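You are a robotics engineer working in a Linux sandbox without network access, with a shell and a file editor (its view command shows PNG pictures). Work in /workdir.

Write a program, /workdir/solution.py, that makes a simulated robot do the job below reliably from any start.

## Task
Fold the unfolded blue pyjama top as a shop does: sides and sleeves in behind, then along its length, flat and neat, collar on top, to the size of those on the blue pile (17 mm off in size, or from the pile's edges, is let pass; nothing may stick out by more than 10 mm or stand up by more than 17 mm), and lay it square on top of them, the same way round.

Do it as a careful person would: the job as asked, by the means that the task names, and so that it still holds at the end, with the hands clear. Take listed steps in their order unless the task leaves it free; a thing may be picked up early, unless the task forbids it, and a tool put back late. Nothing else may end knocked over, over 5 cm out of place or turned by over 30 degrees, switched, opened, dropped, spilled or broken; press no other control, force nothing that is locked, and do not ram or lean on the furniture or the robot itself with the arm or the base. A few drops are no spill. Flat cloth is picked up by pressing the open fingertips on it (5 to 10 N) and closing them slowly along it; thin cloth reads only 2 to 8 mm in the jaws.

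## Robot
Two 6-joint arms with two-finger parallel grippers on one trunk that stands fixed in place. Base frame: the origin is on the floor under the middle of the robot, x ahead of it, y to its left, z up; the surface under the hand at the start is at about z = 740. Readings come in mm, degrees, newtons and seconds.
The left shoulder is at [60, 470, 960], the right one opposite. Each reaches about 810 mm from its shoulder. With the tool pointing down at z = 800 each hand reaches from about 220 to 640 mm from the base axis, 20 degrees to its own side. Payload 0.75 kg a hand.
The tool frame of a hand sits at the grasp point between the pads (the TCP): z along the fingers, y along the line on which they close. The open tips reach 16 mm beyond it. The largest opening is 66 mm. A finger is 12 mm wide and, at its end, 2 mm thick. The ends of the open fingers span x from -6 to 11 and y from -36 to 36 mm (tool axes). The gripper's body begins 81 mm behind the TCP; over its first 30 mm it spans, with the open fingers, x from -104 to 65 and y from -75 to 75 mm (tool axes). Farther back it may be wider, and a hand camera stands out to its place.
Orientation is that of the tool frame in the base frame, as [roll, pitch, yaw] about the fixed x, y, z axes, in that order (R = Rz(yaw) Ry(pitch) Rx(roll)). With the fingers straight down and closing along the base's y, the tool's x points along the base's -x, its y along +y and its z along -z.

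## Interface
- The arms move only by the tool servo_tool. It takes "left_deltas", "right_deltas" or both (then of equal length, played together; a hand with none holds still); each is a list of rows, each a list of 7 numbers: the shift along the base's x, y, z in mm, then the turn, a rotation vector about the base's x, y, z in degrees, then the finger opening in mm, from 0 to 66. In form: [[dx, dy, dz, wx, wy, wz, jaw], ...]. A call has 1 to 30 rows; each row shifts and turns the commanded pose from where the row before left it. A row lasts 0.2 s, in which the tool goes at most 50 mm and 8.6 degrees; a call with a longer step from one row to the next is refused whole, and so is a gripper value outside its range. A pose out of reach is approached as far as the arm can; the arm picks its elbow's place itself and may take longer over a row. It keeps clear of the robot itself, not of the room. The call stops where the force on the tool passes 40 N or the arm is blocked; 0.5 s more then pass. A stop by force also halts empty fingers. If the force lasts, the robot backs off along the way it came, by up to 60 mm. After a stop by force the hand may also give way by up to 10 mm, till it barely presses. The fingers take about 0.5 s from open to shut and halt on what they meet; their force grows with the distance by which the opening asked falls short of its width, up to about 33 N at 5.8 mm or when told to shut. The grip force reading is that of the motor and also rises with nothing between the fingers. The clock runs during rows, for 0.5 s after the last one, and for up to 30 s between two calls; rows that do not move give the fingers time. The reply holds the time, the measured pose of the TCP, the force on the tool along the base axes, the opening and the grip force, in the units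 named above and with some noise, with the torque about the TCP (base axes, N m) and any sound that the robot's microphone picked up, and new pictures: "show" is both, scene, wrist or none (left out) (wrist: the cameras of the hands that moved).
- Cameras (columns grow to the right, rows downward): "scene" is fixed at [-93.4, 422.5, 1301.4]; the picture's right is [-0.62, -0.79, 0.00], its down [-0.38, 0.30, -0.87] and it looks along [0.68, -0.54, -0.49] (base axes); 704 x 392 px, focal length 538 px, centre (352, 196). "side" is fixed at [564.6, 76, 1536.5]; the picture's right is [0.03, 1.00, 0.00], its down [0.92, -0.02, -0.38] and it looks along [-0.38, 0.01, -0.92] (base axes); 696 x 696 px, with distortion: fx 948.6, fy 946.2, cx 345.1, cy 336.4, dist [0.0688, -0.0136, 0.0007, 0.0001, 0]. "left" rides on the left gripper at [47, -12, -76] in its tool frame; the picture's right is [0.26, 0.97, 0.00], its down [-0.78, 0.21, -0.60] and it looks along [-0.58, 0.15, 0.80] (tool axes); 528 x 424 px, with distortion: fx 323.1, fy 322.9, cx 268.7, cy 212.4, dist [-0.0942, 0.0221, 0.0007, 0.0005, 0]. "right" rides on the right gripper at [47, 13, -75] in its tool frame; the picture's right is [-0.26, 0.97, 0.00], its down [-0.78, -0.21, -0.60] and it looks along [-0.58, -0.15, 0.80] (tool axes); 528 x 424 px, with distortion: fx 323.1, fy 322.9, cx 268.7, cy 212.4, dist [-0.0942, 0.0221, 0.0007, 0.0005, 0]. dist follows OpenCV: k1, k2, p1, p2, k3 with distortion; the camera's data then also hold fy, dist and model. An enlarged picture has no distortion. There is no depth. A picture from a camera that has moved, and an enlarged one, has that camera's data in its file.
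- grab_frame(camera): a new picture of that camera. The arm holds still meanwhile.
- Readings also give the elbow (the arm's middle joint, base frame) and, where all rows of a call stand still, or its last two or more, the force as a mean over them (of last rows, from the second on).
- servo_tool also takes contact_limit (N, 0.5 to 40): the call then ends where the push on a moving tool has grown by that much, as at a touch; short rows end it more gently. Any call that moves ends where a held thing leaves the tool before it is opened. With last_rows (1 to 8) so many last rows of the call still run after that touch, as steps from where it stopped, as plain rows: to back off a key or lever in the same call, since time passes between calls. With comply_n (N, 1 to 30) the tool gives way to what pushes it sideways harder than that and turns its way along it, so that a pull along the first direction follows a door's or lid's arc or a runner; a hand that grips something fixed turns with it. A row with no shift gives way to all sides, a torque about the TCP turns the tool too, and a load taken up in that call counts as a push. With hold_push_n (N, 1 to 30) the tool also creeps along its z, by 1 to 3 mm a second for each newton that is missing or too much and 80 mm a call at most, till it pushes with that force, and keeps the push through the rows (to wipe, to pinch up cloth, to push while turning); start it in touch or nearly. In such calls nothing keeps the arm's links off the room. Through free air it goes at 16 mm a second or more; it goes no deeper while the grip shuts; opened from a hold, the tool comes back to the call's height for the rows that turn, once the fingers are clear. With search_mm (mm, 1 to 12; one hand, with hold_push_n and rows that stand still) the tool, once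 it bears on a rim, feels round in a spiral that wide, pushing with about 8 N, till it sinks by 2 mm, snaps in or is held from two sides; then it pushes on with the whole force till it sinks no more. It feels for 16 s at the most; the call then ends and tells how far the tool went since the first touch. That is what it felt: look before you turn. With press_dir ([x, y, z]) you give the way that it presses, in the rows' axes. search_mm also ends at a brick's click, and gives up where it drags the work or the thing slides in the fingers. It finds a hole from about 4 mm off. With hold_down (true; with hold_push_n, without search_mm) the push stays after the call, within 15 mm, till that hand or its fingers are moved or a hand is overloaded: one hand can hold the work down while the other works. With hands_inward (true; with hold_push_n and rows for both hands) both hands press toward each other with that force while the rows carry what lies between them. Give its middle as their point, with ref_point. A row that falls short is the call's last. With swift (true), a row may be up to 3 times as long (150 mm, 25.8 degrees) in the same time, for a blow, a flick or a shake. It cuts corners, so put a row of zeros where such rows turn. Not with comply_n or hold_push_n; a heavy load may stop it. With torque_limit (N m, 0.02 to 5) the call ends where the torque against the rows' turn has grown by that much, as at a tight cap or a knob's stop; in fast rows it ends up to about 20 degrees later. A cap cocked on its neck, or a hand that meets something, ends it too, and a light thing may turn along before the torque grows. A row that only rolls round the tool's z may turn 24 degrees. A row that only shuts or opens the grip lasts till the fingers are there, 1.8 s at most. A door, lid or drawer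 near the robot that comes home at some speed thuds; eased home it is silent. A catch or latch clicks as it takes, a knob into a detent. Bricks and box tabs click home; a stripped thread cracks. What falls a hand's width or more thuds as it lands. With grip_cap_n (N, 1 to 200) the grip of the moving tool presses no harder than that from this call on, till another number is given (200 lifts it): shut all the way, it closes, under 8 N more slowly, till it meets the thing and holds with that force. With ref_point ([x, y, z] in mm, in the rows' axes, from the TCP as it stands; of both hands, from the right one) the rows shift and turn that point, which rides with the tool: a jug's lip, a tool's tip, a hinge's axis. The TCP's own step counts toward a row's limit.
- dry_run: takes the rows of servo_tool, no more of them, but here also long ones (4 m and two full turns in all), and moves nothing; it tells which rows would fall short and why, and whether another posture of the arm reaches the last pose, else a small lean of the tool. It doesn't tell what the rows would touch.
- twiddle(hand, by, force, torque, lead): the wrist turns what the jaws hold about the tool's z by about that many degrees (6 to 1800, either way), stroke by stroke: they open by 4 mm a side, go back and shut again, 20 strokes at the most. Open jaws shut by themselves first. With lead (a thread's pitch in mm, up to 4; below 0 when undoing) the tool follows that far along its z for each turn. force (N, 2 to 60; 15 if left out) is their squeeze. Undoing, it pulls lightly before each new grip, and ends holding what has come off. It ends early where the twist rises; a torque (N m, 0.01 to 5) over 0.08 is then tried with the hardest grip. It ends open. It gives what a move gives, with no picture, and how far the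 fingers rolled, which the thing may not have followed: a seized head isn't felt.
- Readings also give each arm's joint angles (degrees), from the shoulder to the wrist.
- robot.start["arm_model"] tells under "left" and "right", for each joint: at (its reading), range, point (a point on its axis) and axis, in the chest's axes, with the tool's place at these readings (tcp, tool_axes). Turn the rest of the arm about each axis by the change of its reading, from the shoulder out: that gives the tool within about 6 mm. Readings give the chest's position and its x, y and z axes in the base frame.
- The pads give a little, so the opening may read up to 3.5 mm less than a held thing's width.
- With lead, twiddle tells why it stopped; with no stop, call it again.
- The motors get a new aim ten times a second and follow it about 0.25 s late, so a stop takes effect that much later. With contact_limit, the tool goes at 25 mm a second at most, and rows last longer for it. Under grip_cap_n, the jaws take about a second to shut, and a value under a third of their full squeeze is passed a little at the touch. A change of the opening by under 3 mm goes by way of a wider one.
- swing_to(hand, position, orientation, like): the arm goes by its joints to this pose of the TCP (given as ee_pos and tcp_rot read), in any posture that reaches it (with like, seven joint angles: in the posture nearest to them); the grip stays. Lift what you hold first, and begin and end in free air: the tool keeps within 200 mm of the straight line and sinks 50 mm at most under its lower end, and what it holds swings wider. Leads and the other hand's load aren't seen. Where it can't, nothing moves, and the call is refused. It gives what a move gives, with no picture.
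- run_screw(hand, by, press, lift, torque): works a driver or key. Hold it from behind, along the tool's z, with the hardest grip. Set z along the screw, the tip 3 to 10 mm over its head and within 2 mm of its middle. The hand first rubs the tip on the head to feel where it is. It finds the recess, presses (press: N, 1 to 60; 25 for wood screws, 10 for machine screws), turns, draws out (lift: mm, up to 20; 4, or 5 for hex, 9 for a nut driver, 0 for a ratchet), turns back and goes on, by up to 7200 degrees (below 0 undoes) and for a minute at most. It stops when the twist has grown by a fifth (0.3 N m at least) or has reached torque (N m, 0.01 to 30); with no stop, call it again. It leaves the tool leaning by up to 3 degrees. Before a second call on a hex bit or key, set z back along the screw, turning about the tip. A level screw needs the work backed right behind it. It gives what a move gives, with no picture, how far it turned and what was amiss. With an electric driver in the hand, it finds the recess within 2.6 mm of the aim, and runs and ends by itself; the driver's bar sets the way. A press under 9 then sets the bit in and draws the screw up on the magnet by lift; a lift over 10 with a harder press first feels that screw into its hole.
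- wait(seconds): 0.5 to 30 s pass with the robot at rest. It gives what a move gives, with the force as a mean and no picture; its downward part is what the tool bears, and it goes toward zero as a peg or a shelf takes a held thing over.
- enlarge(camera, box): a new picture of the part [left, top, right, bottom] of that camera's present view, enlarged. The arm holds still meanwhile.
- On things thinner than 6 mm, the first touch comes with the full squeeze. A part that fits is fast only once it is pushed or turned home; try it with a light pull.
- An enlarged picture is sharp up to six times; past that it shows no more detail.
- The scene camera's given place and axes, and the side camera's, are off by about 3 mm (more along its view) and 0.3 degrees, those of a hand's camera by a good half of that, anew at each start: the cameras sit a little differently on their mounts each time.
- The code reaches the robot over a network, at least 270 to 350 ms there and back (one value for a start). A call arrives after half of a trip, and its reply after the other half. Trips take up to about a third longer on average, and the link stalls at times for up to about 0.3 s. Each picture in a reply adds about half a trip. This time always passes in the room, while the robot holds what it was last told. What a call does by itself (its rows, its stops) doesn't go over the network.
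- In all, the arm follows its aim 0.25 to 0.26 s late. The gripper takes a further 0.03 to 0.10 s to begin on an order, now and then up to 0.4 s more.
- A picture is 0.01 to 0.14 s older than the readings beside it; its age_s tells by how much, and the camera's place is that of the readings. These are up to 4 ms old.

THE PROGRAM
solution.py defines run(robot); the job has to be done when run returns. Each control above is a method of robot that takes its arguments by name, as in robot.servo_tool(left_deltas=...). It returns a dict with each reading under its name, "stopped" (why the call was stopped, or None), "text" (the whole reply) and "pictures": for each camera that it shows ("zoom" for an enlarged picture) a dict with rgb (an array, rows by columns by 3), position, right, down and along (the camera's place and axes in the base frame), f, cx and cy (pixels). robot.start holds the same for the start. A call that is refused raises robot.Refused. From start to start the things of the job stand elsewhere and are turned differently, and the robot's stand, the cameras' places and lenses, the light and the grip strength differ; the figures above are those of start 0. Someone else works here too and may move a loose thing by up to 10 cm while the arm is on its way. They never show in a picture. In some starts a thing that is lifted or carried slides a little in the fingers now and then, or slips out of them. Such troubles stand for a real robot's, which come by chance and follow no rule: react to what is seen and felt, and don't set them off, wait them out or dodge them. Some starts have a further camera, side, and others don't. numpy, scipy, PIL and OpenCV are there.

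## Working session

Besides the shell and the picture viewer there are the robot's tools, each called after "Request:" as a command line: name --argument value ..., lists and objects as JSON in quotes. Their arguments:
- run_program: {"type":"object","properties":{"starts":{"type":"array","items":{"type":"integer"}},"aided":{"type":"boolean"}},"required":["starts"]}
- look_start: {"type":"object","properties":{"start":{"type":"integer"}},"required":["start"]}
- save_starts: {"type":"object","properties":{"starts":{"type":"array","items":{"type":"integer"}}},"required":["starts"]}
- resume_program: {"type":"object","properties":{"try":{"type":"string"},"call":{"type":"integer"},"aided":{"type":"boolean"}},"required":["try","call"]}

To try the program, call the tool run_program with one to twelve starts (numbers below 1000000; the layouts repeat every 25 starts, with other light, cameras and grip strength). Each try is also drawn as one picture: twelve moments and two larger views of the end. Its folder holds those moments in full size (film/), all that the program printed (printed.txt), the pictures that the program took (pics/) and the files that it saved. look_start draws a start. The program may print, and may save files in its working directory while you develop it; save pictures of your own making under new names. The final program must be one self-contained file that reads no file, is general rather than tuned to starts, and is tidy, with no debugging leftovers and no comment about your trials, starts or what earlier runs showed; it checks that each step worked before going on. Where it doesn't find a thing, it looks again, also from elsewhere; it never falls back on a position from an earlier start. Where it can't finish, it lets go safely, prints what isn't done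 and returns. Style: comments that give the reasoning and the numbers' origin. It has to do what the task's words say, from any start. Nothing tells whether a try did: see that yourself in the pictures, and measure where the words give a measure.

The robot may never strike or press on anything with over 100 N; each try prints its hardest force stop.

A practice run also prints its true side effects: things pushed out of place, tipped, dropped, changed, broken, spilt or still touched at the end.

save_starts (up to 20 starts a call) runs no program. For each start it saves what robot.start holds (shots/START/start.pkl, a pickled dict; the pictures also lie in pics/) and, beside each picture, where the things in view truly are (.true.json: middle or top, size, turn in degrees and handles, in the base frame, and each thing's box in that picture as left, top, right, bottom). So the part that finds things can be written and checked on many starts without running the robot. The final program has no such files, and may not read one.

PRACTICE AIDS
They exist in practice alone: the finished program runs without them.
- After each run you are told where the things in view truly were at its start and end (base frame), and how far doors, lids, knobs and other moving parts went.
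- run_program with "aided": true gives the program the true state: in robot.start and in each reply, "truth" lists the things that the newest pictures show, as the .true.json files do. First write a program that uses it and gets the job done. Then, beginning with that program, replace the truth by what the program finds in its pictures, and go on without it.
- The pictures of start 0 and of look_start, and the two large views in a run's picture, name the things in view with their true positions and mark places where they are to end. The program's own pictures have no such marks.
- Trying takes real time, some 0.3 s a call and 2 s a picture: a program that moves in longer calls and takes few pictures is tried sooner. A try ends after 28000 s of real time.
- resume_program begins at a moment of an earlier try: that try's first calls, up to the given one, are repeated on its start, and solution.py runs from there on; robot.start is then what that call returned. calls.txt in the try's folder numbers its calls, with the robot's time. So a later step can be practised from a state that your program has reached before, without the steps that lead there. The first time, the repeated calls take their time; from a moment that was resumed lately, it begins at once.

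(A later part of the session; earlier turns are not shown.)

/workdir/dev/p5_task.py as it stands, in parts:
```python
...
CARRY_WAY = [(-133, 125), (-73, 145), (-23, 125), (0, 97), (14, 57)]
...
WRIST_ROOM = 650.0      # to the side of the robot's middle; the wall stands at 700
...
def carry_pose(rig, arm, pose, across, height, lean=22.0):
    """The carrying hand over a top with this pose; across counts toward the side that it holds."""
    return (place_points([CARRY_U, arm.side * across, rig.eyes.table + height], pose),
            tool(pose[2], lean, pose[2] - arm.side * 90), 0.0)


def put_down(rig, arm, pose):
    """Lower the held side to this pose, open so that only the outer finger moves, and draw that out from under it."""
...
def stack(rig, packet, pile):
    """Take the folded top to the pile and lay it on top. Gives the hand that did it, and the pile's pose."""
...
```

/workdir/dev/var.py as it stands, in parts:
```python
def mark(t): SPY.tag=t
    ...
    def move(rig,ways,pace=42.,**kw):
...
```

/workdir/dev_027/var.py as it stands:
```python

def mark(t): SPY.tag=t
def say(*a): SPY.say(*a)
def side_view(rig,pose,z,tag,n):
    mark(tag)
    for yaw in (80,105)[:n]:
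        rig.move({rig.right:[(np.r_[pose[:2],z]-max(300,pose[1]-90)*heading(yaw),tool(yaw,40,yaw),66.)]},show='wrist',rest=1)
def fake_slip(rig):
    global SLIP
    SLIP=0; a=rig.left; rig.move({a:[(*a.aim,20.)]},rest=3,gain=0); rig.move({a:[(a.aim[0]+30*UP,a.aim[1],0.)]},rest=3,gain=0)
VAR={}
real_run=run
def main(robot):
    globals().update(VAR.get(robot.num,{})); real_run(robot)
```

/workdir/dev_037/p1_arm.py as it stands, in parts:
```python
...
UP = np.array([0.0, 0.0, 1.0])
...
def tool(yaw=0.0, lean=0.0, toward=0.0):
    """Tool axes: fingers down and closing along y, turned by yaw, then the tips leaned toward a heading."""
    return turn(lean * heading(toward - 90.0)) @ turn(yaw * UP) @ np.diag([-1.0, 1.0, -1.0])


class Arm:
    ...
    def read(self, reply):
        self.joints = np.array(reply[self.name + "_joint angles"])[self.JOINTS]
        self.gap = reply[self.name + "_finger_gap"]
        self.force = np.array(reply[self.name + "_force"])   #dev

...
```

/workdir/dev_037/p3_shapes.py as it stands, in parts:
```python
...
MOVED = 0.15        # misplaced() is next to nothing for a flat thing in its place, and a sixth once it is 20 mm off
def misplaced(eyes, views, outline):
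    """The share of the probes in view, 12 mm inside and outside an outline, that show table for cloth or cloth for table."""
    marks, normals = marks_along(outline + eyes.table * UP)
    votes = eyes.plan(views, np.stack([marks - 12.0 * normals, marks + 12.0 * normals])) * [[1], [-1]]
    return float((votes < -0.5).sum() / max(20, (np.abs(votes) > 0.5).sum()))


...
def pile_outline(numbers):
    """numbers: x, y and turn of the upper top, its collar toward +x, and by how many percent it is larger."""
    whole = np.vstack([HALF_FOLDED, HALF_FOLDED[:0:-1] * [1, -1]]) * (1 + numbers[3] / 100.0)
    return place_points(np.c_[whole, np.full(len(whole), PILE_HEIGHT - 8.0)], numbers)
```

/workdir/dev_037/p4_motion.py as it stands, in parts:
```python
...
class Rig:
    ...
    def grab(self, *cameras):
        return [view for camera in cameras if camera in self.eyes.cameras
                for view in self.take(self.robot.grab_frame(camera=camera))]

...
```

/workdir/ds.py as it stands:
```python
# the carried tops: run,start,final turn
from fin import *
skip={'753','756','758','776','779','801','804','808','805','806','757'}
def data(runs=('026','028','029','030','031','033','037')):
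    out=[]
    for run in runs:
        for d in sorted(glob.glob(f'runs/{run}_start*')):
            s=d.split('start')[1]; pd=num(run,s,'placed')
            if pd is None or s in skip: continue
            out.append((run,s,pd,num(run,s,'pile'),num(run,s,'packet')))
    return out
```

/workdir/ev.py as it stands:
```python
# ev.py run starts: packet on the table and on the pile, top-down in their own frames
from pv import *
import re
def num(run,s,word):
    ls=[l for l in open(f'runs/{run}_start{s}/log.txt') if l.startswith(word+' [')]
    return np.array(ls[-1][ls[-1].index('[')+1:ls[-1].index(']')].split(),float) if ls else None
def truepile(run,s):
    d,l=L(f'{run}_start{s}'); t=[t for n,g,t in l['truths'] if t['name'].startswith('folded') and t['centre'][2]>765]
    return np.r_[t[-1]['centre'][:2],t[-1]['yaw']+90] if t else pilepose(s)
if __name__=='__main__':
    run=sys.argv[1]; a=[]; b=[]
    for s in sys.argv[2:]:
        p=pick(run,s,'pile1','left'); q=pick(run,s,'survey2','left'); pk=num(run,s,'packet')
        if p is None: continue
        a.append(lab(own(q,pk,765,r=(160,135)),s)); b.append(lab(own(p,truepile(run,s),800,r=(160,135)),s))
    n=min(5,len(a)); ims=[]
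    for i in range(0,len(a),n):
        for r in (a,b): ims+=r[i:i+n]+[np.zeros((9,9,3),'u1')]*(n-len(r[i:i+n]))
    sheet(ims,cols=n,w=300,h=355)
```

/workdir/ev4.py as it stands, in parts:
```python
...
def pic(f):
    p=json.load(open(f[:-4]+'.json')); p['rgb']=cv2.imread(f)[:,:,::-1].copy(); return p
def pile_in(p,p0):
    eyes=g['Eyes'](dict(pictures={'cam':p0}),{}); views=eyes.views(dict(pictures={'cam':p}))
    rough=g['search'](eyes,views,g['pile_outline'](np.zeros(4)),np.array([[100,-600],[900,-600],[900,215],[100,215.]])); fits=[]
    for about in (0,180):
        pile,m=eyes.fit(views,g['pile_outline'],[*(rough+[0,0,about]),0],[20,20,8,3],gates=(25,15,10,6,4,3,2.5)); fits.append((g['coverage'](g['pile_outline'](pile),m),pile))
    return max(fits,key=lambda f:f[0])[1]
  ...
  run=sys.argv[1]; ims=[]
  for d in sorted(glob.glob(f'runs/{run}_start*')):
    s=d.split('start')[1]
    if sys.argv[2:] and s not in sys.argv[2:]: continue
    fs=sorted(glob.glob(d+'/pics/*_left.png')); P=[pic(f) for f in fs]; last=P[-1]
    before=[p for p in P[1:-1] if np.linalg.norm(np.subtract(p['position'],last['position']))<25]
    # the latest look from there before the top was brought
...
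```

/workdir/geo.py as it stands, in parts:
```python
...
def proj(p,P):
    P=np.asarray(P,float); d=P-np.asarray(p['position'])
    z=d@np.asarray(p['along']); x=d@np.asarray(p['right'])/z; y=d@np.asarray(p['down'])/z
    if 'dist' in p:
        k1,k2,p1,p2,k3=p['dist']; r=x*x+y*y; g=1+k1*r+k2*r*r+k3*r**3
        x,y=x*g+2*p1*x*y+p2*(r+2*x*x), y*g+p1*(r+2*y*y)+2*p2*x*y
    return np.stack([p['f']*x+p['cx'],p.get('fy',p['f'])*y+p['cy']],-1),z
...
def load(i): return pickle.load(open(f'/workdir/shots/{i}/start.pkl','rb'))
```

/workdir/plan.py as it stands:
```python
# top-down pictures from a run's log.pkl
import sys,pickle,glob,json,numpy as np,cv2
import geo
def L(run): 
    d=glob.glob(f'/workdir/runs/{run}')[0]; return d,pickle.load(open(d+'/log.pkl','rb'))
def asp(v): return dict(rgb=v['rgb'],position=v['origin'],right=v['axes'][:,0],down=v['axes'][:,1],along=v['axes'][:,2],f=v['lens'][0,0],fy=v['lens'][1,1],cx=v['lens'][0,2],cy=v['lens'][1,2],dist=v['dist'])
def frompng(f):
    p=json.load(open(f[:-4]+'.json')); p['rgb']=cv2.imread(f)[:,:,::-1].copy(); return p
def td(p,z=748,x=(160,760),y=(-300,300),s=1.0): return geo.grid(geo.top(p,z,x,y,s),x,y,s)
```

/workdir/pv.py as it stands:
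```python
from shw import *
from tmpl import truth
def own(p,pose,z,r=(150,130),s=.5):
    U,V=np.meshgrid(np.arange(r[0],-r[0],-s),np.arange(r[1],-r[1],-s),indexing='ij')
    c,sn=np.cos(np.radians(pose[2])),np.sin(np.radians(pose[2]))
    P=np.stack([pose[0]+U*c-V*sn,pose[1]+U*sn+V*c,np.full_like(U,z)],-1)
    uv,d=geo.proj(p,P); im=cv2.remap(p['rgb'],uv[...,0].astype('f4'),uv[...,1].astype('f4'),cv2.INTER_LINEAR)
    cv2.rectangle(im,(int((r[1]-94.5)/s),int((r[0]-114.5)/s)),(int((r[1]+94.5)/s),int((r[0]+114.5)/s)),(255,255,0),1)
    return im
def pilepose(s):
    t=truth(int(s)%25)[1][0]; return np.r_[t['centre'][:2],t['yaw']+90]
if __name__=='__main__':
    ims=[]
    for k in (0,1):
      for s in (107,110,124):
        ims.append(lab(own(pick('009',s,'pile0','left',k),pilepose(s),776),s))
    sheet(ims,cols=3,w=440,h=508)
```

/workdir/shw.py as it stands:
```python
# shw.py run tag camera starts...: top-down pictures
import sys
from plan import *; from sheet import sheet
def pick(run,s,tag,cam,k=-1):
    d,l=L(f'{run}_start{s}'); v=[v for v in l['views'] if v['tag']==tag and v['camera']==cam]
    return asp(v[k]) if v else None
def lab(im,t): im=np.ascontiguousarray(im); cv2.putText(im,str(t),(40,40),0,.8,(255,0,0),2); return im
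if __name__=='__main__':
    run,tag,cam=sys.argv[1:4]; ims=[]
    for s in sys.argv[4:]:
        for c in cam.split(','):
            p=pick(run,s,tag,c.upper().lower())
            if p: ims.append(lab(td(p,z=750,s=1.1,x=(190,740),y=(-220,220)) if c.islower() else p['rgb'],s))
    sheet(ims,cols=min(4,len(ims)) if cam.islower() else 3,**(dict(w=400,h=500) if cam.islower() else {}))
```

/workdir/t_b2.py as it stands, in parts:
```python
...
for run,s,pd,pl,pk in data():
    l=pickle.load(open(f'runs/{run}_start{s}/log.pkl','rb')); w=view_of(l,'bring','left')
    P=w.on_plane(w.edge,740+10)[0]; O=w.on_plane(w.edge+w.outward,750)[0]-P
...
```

View /workdir/pics/a.png

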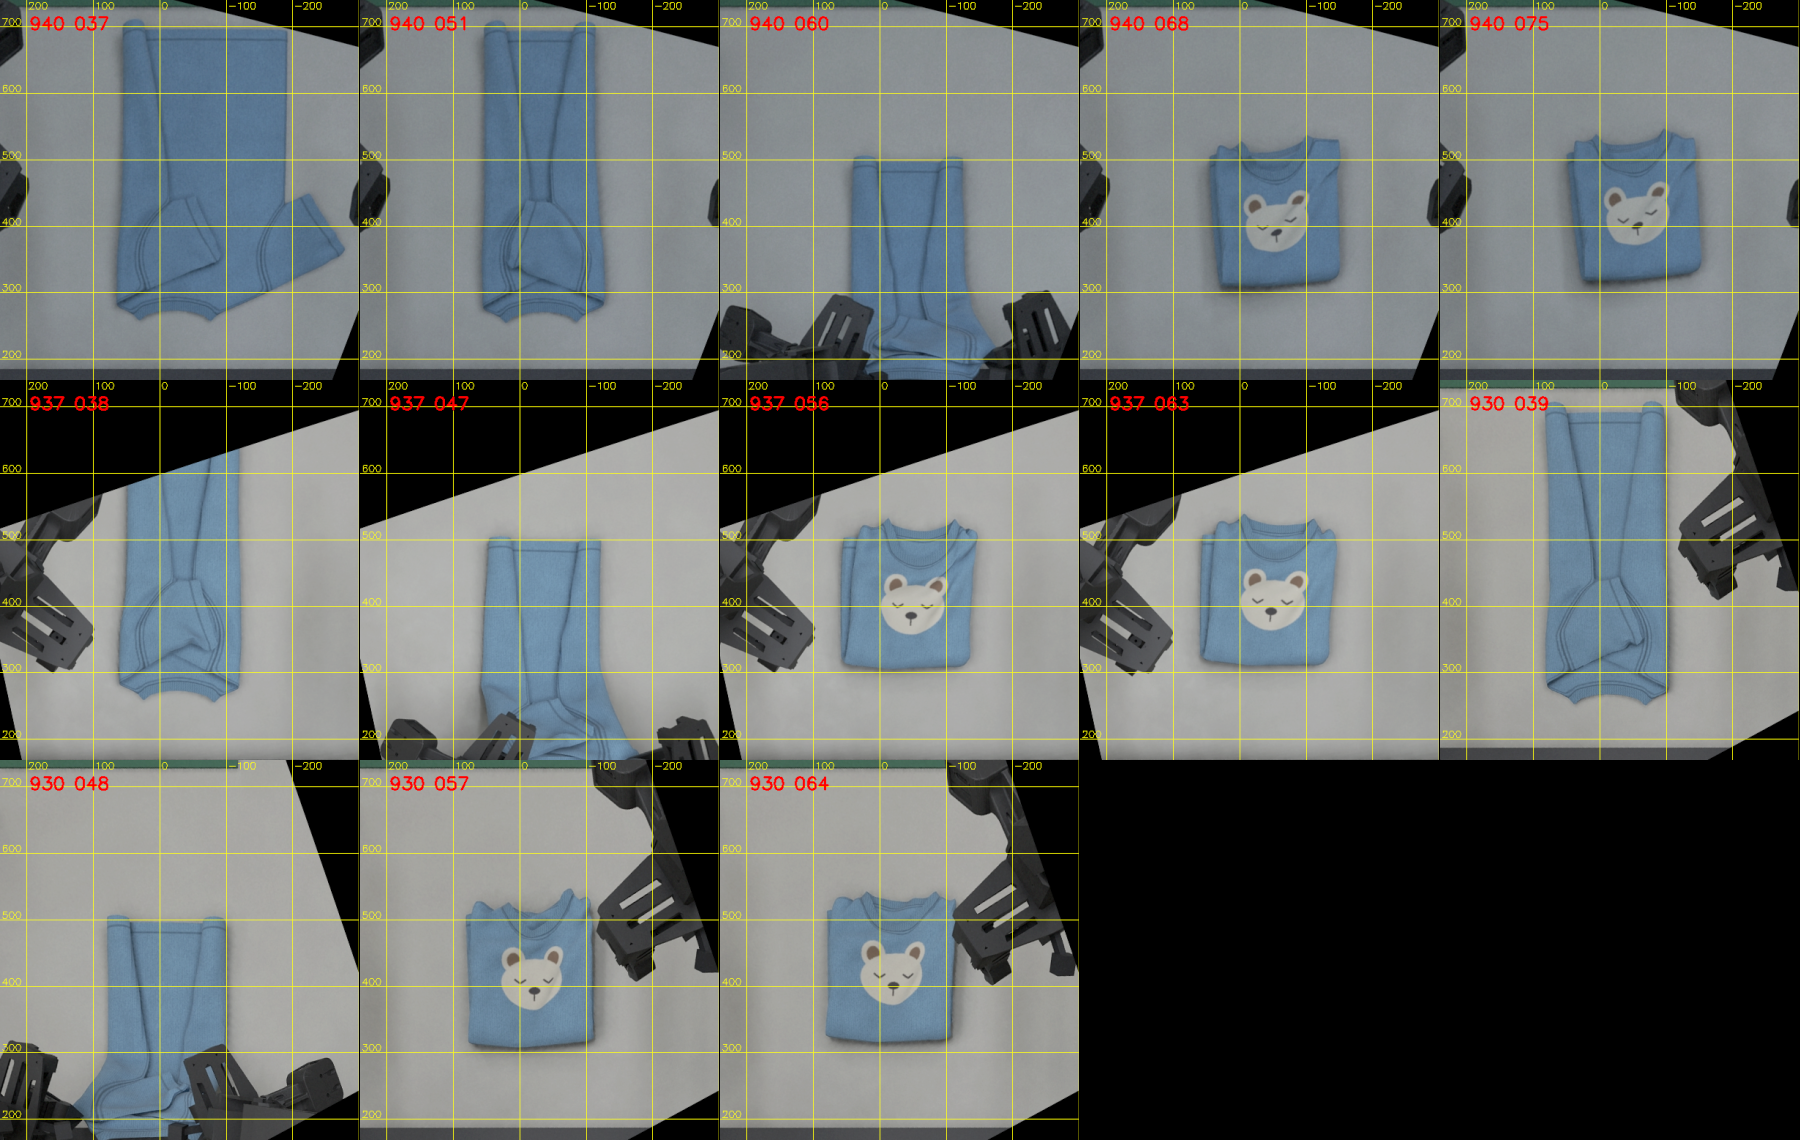

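```bash
cd /workdir && grep -n "close" runs/037_start877/log.txt | head -12 | cut -c1-260; cat > t_cuff.py <<'EOF'
import glob,re,numpy as np
rows=[]
for d in sorted(glob.glob('runs/0[23]*_start*')):
    try: L=open(d+'/log.txt').read().split('\n')
    except: continue
    if int(d[5:8])<20: continue
    c=[l for l in L if ' close |' in l]
    if not c: continue
    g=re.findall(r'gap=([\d.]+)',c[0])
    if len(g)==2: rows.append((d[5:],float(g[0]),float(g[1])))
G=np.array([r[1:] for r in rows]); print(len(G),c[0][:200])
for k in (0,1): print(np.histogram(G[:,k],[0,.6,1.2,1.6,2,2.5,3,4,6,18,70])[0])
print([r for r in rows if min(r[1:])<1.6 or max(r[1:])>6])
EOF
python3 t_cuff.py; python3 fin.py 037; grep -n "def fold_sides" -A36 dev/p5_task.py
```

```text
31:#19 44.2s rt178 close_on down | l [375.9 230.3 745.5] e=[0.7 0.7 0.6] F=[ 1.2 -0.1  1.4] gap=39.9 | r [ 374.1 -283.3  743.7] e=[-2.2 -1.3 -1.2] F=[-1.6 -1.   1.6] gap=39.9
32:#20 47.1s rt211 close_on press | l [376.9 229.2 742.1] e=[ 1.8 -0.3 -2.9] F=[1.1 0.6 8.9] gap=39.9 | r [ 377.1 -281.5  739.2] e=[ 0.8  0.5 -5.8] F=[-2.2 -1.2  8.7] gap=39.9
34:#21 48.7s rt237 close_on close | l [377.1 212.1 742.1] e=[  0.2 -17.1   0.1] F=[-2.5  4.2  7.5] gap=2.4 | r [ 379.3 -264.   739.5] e=[ 2.2 17.5  0.3] F=[-2.8 -2.8  7.6] gap=1.8
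54:#33 72.3s rt423 close_on down | r [ 374.1 -280.3  744.4] e=[ 0.1 -0.3 -0.6] F=[0.9 1.4 1.9] gap=39.5
55:#34 75.1s rt465 close_on press | r [ 375.2 -279.4  739.2] e=[ 1.3  0.6 -5.7] F=[1.6 0.1 9.1] gap=39.5
57:#35 76.8s rt490 close_on close | r [ 371.5 -263.3  739.7] e=[-3.7 16.1  0.4] F=[-2.4 -4.4  5. ] gap=2.4
68:#43 90.7s rt554 close_on down | r [ 373.5 -278.7  744.7] e=[-0.5 -0.7 -0.3] F=[0.9 0.2 1.2] gap=39.9
69:#44 93.5s rt582 close_on press | r [ 374.1 -278.4  739.6] e=[ 0.2 -0.4 -5.4] F=[-1.  -0.9  8.4] gap=39.9
71:#45 95.2s rt605 close_on close | r [ 373.4 -261.6  739.6] e=[-0.7 16.8  0. ] F=[-1.5 -3.4  9. ] gap=2.4
86:#54 115.1s rt733 close_on down | l [285.6  45.  746.2] e=[ 0.1  1.3 -1. ] F=[ 0.  -0.4  0.9] gap=40.6 | r [ 288.5 -113.6  747.1] e=[ 0.3 -0.3 -0.1] F=[0.1 0.7 1.4] gap=40.9
88:#55 118.0s rt772 close_on press | l [285.   44.3 741.2] e=[-0.4  0.6 -6. ] F=[0.1 2.5 6.8] gap=40.6 | r [ 288.6 -114.1  741.7] e=[ 0.4 -0.8 -5.5] F=[1.  4.6 4.3] gap=40.6
90:#56 119.7s rt808 close_on close | l [302.5  35.2 742.3] e=[17.5 -9.2  1.1] F=[-4.1  2.3  7.8] gap=3.5 | r [ 306.2 -106.6  742.5] e=[17.5  7.5  0.8] F=[-3.6 -2.3 11.2] gap=3.5
154 #21 49.1s rt291 close_on close | l [382.8 211.1 741.3] e=[  1.3 -17.5   0.1] F=[-2.9  4.5  6.5] gap=2.2 | r [ 372.6 -260.2  742.2] e=[ 0.7 16.9  0. ] F=[-4.3 -3.4 10.5] gap=2.4
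[ 0  1  2  7 77 67  0  0  0  0]
[ 1  5  0 13 76 59  0  0  0  0]
[('024_start637', 2.6, 0.6), ('026_start675', 1.3, 2.4), ('026_start679', 2.5, 0.9), ('029_start756', 2.6, 0.8), ('029_start761', 2.3, 0.4), ('033_start850', 1.5, 1.1), ('037_start850', 1.9, 1.1), ('037_start880', 1.1, 2.2)]
850 cor [-122  -89] [  82 -103] [ 67 100] [-109   87] hem [65 83] [ 74 -80] tips [-16   0] [ 15 -63] nk [88 -5] shear -6.5 z 42 41 34 33 33 32 32 32 31 31
875 cor [-109  -81] [ 92 -89] [89 96] [-108   93] hem [67 81] [ 74 -72] tips [22 54] [ 11 -32] nk [98  2] shear -2.5 z 44 48 38 35 35 35 35 35 33 33
876 cor [-129  -80] [  74 -109] [90 84] [-94 102] hem [55 63] [ 64 -85] tips [30 37] [ 11 -43] nk [ 90 -14] shear -3.0 z 37 43 41 37 33 32 32 32 31 31
877 cor [ 98 -87] [95 85] [-112   79] [-106  -83] hem [58 76] [ 76 -63] tips [33 48] [ 30 -65] nk [103  -3] shear -9.5 z 41 40 34 34 34 34 33 33 31 31
878 cor [-116  -85] [  88 -102] [83 87] [-109   91] hem [66 67] [ 57 -81] tips [37 31] [  8 -55] nk [93 -7] shear 0.0 z 45 42 37 37 35 35 34 33 33 33
879 cor [-110  -71] [ 84 -85] [85 93] [-111   93] hem [62 84] [ 69 -55] tips [21 52] [ 18 -50] nk [92 -4] shear -18.5 z 39 43 39 37 37 37 37 37 34 34
880 cor [-115  -89] [ 91 -89] [86 91] [-106   86] hem [69 66] [ 71 -78] tips [33 51] [ 18 -52] nk [94  5] shear 11.0 z 41 40 33 33 33 31 31 31 29 29
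881 cor [ 99 -87] [93 90] [-99  88] [-105  -87] hem [75 81] [ 84 -68] tips [34 55] [ 25 -54] nk [103   6] shear -0.5 z 42 46 35 35 35 33 33 33 32 32
882 cor [-120  -83] [  85 -101] [100  69] [-101  104] hem [72 67] [ 62 -80] tips [31 42] [-27  14] nk [ 98 -15] shear -8.5 z 41 38 36 36 33 31 30 30 30 30
883 cor [ 96 -90] [92 94] [-106   99] [-104  -84] hem [67 89] [ 70 -66] tips [33 58] [ 25 -38] nk [91 -7] shear -18.5 z 42 40 36 32 32 32 31 29 29 29
884 cor [-111  -86] [ 83 -89] [79 95] [-109   88] hem [61 91] [ 79 -53] tips [17 50] [ 11 -49] nk [92  2] shear -17.0 z 40 42 37 33 33 33 33 33 32 32
885 cor [-115  -92] [  91 -106] [ 71 108] [-107   93] hem [74 84] [ 76 -73] tips [38 38] [ 15 -49] nk [100 -11] shear -16.5 z 36 37 35 34 30 27 27 27 27 27
316:def fold_sides(rig, top, pile):
317-    """Fold both sides with their sleeves onto the back. Gives the strip that is left."""
318-    for _ in range(3):
319-        top = square_up(rig, top, pile)
320-        pinches = aim_at_sleeves(rig, top)
321-        if pinches:
322-            break
323-        clear_hands(rig)
324-        top = find_top(rig, top, pile)[0]
325-    else:
326-        raise Trouble("the top did not stay where it was laid")
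327-    tips = {arm: SLEEVE_TIP for arm in sorted(rig.arms, key=lambda arm: arm.side * pile[1])}
328-    for attempt in range(5):
329-        if attempt:
330-            pinches = {arm: sleeve_pinch(rig, arm, top, tip) for arm, tip in tips.items()}
331-            hover(rig, pinches, (90, 40))
332-        missed = grip(rig, pinches, 6.0, HOLDING)       # the hand that waits its turn holds the top in place
333-        for arm, tip in tips.items():
334-            if arm not in missed:
335-                fold_side(rig, arm, top, tip)
336-        mark("survey1")   #dev
337-        views = survey(rig)
338-        tips = {arm: left_out(rig, views, top, arm.side) for arm in tips}
339-        say("outermost", list(tips.values()))   #dev
340-        # A sleeve that was missed or has slipped is taken again where it now lies. A cuff that seems
341-        # less than 25 mm out of place is only rucked by the pinch, and is taken just a little deeper.
342-        tips = {arm: tip if np.linalg.norm(np.subtract(tip, SLEEVE_TIP)) > 25 else np.add(SLEEVE_TIP, [0, -2 - 2 * attempt])
343-                for arm, tip in tips.items() if tip}
344-        if not tips:
345-            return find_strip(rig, top, pile, views)
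346-    raise Trouble("a side could not be folded in")
347-
348-
349-# ---------------------------------------------------------------- folding along the length
350-
351-SHOULDER_BITE = 25.0    # reaches past the shoulder's edge into the side that is folded over it
352-DRAWN_X = 185.0         # the shoulders are drawn back to here, 60 mm above the front edge of the robot's stand
```

```bash
cd /workdir && cat > t_ext.py <<'EOF'
from ev4 import *
import pickle,os
from shw import pick
from ev import num,truepile
np.set_printoptions(precision=1,suppress=True,linewidth=200)
def outline(p,pile,z=801):
    import geo
    s=.5; U,V=np.meshgrid(np.arange(150,-150,-s),np.arange(130,-130,-s),indexing='ij')
    c,sn=np.cos(np.radians(pile[2])),np.sin(np.radians(pile[2]))
    P=np.stack([pile[0]+U*c-V*sn,pile[1]+U*sn+V*c,np.full_like(U,z)],-1)
    uv,d=geo.proj(p,P); im=cv2.remap(cv2.GaussianBlur(p['rgb'].astype('f4'),(0,0),.8),uv[...,0].astype('f4'),uv[...,1].astype('f4'),cv2.INTER_LINEAR)
    w=im[5:40,150:370].reshape(-1,3); cast=np.median(w[:,2]/np.maximum(w[:,0],1))
    m=((im[...,2]>1.3*cast*im[...,0])&(im.max(2)>58)).astype('u1'); m=cv2.morphologyEx(m,cv2.MORPH_OPEN,np.ones((5,5),'u1'))
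    c=max(cv2.findContours(m,cv2.RETR_EXTERNAL,cv2.CHAIN_APPROX_NONE)[0],key=len)[:,0]
    return np.c_[150-c[:,1]*s,130-c[:,0]*s]
C=pickle.load(open('ext.pkl','rb')) if os.path.exists('ext.pkl') else {}
for run in sys.argv[1:]:
  for d in sorted(glob.glob(f'runs/{run}_start*')):
    s=d.split('start')[1]
    if (run,s) in C: continue
    if os.path.exists(d+'/log.pkl'):
        p=pick(run,s,'pile3','left')
        if p is None: continue
        C[run,s]=outline(p,num(run,s,'pile')); continue
    fs=sorted(glob.glob(d+'/pics/*_left.png')); P=[pic(f) for f in fs]; last=P[-1]
    before=[p for p in P[1:-1] if np.linalg.norm(np.subtract(p['position'],last['position']))<25]
    k=[i for i,p in enumerate(P) if any(p is q for q in before)]; first=P[k[1]] if len(k)>1 and k[0]<6 else P[k[0]]
    C[run,s]=outline(last,pile_in(first,P[0]))
pickle.dump(C,open('ext.pkl','wb'))
K=[k for k in C if k[0] in sys.argv[1:]]
def ext(o,rot=0,du=0,dv=0):
    c,s=np.cos(np.radians(rot)),np.sin(np.radians(rot)); q=o@np.array([[c,s],[-s,c]])+[du,dv]
    return np.array([q[:,0].max()-114.5,-q[:,0].min()-114.5,q[:,1].max()-94.5,-q[:,1].min()-94.5])
E=np.array([ext(C[k]) for k in K]); print(len(K),'collar fold left right'); print(E.mean(0),E.std(0),E.max(0))
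for i in np.argsort(-E.max(1))[:8]: print(K[i],E[i])
for rot in (0,.5,1,1.5,2):
    print(rot,[ '%.1f/%.1f'%((m:=np.array([ext(C[k],rot,du,dv).max() for k in K])).mean(),np.sort(m)[-5:].mean()) for du,dv in ((0,0),(2,0),(4,0),(2,1),(2,-1),(2,2))])
EOF
python3 t_ext.py 033 034 037 039 040
```

```text
59 collar fold left right
[-9.   1.6  4.3  2.9] [4.6 4.4 4.5 6.4] [ 0.5 15.  13.5 19.5]
('040', '940') [-15.5  15.    4.   19.5]
('034', '865') [-17.   13.5  -1.5  17.5]
('037', '876') [-15.5  10.5   7.   14.5]
('039', '934') [ 0.5 -2.5 13.5 -3. ]
('039', '936') [-15.5  11.   13.5   4.5]
('033', '855') [-12.5   1.5   8.5  12. ]
('034', '871') [-7.5  3.   4.  11.5]
('034', '870') [-9.5  0.5  1.5 11.5]
0 ['7.3/15.7', '7.2/15.7', '7.2/15.7', '7.3/15.5', '7.2/16.0', '7.6/15.4']
0.5 ['7.3/15.4', '7.2/15.4', '7.2/15.4', '7.3/15.2', '7.2/15.7', '7.7/15.3']
1 ['7.3/15.1', '7.2/15.1', '7.2/15.1', '7.3/15.0', '7.2/15.5', '7.8/15.2']
1.5 ['7.3/15.1', '7.2/15.1', '7.2/15.1', '7.4/15.1', '7.2/15.3', '7.9/15.3']
2 ['7.4/15.1', '7.3/15.1', '7.3/15.1', '7.6/15.3', '7.2/15.2', '8.1/15.7']
```

```bash
cd /workdir && cat > t_c2.py <<'EOF'
from ds import *
np.set_printoptions(precision=1,suppress=True)
for run,s in (('024',637),('026',679),('029',756),('029',761),('037',850),('037',877),('037',878),('037',879),('037',875),('037',876),('037',880)):
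    try: print(run,s,'placed',num(run,s,'placed'),'packet',num(run,s,'packet'),'strip',num(run,s,'strip'))
    except Exception as e: print(run,s,e)
S=np.array([num(r,s,'strip') for r,s,*_ in data() if num(r,s,'strip') is not None]); print(S.mean(0),S.std(0))
D=[d for d in data() if num(d[0],d[1],'strip') is not None]; rot=np.array([d[2][2] for d in D])
np.set_printoptions(precision=2); print([round(np.corrcoef(rot,x)[0,1],2) for x in (*S.T,S[:,5]+S[:,8],S[:,3]+S[:,6],S[:,5]+S[:,8]-S[:,3]-S[:,6],S[:,5]-S[:,8])])
EOF
python3 t_c2.py; grep -n "def lay_on_pile" -A26 dev/p5_task.py
```

```text
024 637 placed [ -5.2   7.3   1.7 232.7 181.6] packet [420.9 -39.4   1.5 226.8 174.8] strip [712.2 -26.8   1.   80.2  81.6  91.7  82.2  83.2  89.1]
026 679 placed [ -3.4   6.9  -1.5 223.  190.7] packet [423.7 -51.8   1.3 231.2 179. ] strip [712.1 -38.6   1.1  77.   81.2  88.2  86.3  87.   97.8]
029 756 placed [ -0.9   4.3   1.  223.1 176.3] packet [426.5 -70.3  -0.7 227.1 188.7] strip [705.2 -48.2   0.1  75.9  81.2  85.   92.3  89.3  97.1]
029 761 placed [ -2.2  -1.2   1.2 223.5 183.8] packet [422.5 -60.3  -1.  228.1 181.6] strip [712.2 -48.3   1.   80.3  84.5  85.9  87.   82.6  91.9]
037 850 placed [ -5.9  -6.2  -3.  221.9 186.6] packet [421.7 -32.3  -1.  222.4 187.5] strip [716.1 -17.7   0.7  82.9  82.8  84.4  98.7  92.2  86.8]
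037 877 placed [  1.8  -2.7   1.6 224.5 178.3] packet [430.4 -41.2   1.1 224.3 181.2] strip [713.  -26.8   1.1  71.9  81.1  88.5  87.3  83.5  87.4]
037 878 placed [ -6.2  -4.7  -0.5 223.4 187.1] packet [425.7 -69.3   2.6 226.5 187.7] strip [717.5 -57.4   0.6  80.8  84.3  91.6  85.8  81.5  87.7]
037 879 placed [ -4.7   4.4  -0.7 221.  182.4] packet [424.7 -61.1   1.4 219.  181.2] strip [712.4 -44.7   0.9  84.9  82.3  92.3  81.8  82.6  88.9]
037 875 placed [ -2.    5.9  -0.9 224.2 190.5] packet [429.3 -26.1  -2.5 229.7 191. ] strip [710.4 -30.6  -2.1  94.9  85.9  88.6  83.3  89.7  90.5]
037 876 placed [ -7.1  -2.3  -7.2 219.9 193.3] packet [412.8 -57.3  -2.4 221.6 196.9] strip [709.2 -56.5  -0.2  86.5  85.8  94.   90.4  89.7  91.3]
037 880 placed [ -3.9  -1.8   0.7 223.8 189.4] packet [412.9 -23.2  -0.3 226.  183.8] strip [712.4 -22.1  -0.2  84.   82.2  89.1  82.9  85.   94.7]
[713.  -41.4  -0.6  88.   84.9  89.7  83.7  84.9  91.1] [ 3.7 13.7  0.8  8.4  3.7  3.2  6.7  3.6  2.5]
[np.float64(0.14), np.float64(0.21), np.float64(0.14), np.float64(-0.04), np.float64(-0.16), np.float64(-0.03), np.float64(-0.06), np.float64(-0.07), np.float64(-0.08), np.float64(-0.09), np.float64(-0.1), np.float64(0.06), np.float64(0.02)]
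538:def lay_on_pile(rig, arm, pile, held):
539-    """Draw the held top up over the pile's side and lay it down. False if it had to be left on the table."""
540-    beside = carry_pose(rig, arm, pile, -165, 75)
541-    beside[0][0] = max(beside[0][0], 305)       # the fold stays clear of the table's near edge
542-    mark("bring")   #dev
543-    views = rig.move({arm: [beside]}, pace=40, gain=0.8, show="wrist")
544-    say("  pile misplaced", misplaced(rig.eyes, views, pile_outline(pile)))   #dev
545-    if misplaced(rig.eyes, views, pile_outline(pile)) > MOVED or arm.gap < 3.8:
546-        put_down(rig, arm, (beside[0] - 53 * UP, beside[1], 0.0))
547-        return False
548-    # The more the hand leans as it lets go, the flatter the pinched side falls.
549-    room = (WRIST_ROOM - abs(pile[1]) - held - CARRY_WAY[-1][0]) / arm.HAND
550-    lean = float(np.clip(np.degrees(np.arcsin(np.clip(room, 0.0, 1.0))), 20, 36))
551-    way = [carry_pose(rig, arm, pile, held + across, height, 22 + (lean - 22) * share)
552-           for (across, height), share in zip(CARRY_WAY, (0, 0, 0.3, 0.7, 1))]
553-    mark("lay3")   #dev
554-    rig.move({arm: way[:1]}, pace=40, gain=0.8)
555-    rig.move({arm: way[1:-1]}, pace=25, gain=0)
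556-    put_down(rig, arm, way[-1])
557-    return True
558-
559-
560-def pat_flat(rig, arm, pile):
561-    """Press the laid top flat. The pile slides easily, so the fingers go only straight down and up."""
562-    for along, across, jaw in PATS:
563-        mark(f"t_{PATS.index((along, across, jaw))}")   #dev
564-        spot = place_points([along, arm.side * across, rig.eyes.table + PILE_HEIGHT], pile)
```

```bash
cd /workdir && python3 - <<'EOF'
import pickle,glob,numpy as np,cv2
l=pickle.load(open('runs/037_start876/log.pkl','rb'))
for n,g,t in l['truths'][-5:]:
    if 'top' in t['name']: print(g,t)
C=pickle.load(open('ext.pkl','rb'))
R=np.array([sorted(cv2.minAreaRect(o.astype('f4'))[1]) for o in C.values()]); print(R.mean(0),R.std(0),R.min(0),R.max(0))
# half-widths along the top
for u in (-90,-50,0,40,70):
    W=np.array([[o[abs(o[:,0]-u)<6,1].max(),-o[abs(o[:,0]-u)<6,1].min()] for o in C.values()]); print(u,W.mean(0).round(1),W.std(0).round(1),W.sum(1).mean().round(1),W.sum(1).std().round(1),W.sum(1).min())
EOF
```

```text
s_pile {'name': 'unfolded blue pyjama top', 'centre': [312.0, 391.0, 793.0], 'corners': [[241.0, 273.0, 786.0], [439.0, 326.0, 799.0], [378.0, 509.0, 791.0], [202.0, 454.0, 805.0]], 'top_z': 813.0, 'own_corners': [[354.0, 477.0, 783.0], [420.0, 344.0, 787.0], [341.0, 443.0, 797.0], [355.0, 362.0, 787.0]], 'lies_open': 0.28, 'neck': [416.0, 419.0, 783.0]}
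s_pile {'name': 'folded blue pyjama top', 'centre': [328.0, 397.0, 771.0], 'size': [189.0, 229.0, 21.0], 'yaw': -67.0, 'tilt': 0, 'foot_top_z': [761.0, 782.0]}
s_pile {'name': 'folded blue pyjama top', 'centre': [325.0, 400.0, 750.0], 'size': [189.0, 229.0, 21.0], 'yaw': -70.0, 'tilt': 0, 'foot_top_z': [738.0, 762.0]}
[193.57935372 220.68798725] [5.91138237 2.96395633] [181.74353027 214.09712219] [209.24577332 227.5       ]
-90 [92.4 88.5] [6.2 4.8] 180.8 6.3 166.0
-50 [92.4 91.7] [4.1 5.1] 184.1 5.7 171.5
0 [95.1 94.5] [3.6 5.3] 189.6 5.7 180.0
40 [96.2 96. ] [4.7 6.3] 192.2 6.2 181.0
70 [95.4 96.1] [5.4 6.8] 191.5 5.8 180.5
```

```bash
cd /workdir && cp dev/var.py dev_038/var.py && cat >> dev/var.py <<'EOF'
DO={}
def lay_on_pile(rig, arm, pile, held):
    beside = carry_pose(rig, arm, pile, -165, 75)
    beside[0][0] = max(beside[0][0], 305)
    mark("bring")
    eye=(np.array([pile[0]+20,pile[1]-430,1020.]),tool(85,5,85),66.)
    views = rig.move({arm: [beside]}, pace=40, gain=0.8, show="wrist")
    if misplaced(rig.eyes, views, pile_outline(pile)) > MOVED or arm.gap < 3.8:
        put_down(rig, arm, (beside[0] - 53 * UP, beside[1], 0.0))
        return False
    mark('st0'); rig.move({rig.right:[eye]},show='wrist',rest=1)
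    room = (WRIST_ROOM - abs(pile[1]) - held - CARRY_WAY[-1][0]) / arm.HAND
    lean = float(np.clip(np.degrees(np.arcsin(np.clip(room, 0.0, 1.0))), 20, 36))
    way = [carry_pose(rig, arm, pile, held + across, height, 22 + (lean - 22) * share)
           for (across, height), share in zip(CARRY_WAY, (0, 0, 0.3, 0.7, 1))]
    for k,w in enumerate(way):
        mark(f'st{k+1}'); rig.move({arm:[w]},pace=25 if k else 40,gain=0 if k else .8,show='wrist'); rig.grab('right')
    mark('lay3'); put_down(rig, arm, way[-1])
    mark('st6'); rig.grab('right')
    return True
EOF
./mk.sh p5_task var && python3 fake.py 3 2>&1 | tail -3
```

```text
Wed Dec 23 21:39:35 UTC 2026
Not done: laying the top square on the pile (the top does not lie neatly on the pile).
3 [641.0, 420.0] 
   slide (32, 'l', (632, 106, 802), (-22, 75, -81))
```

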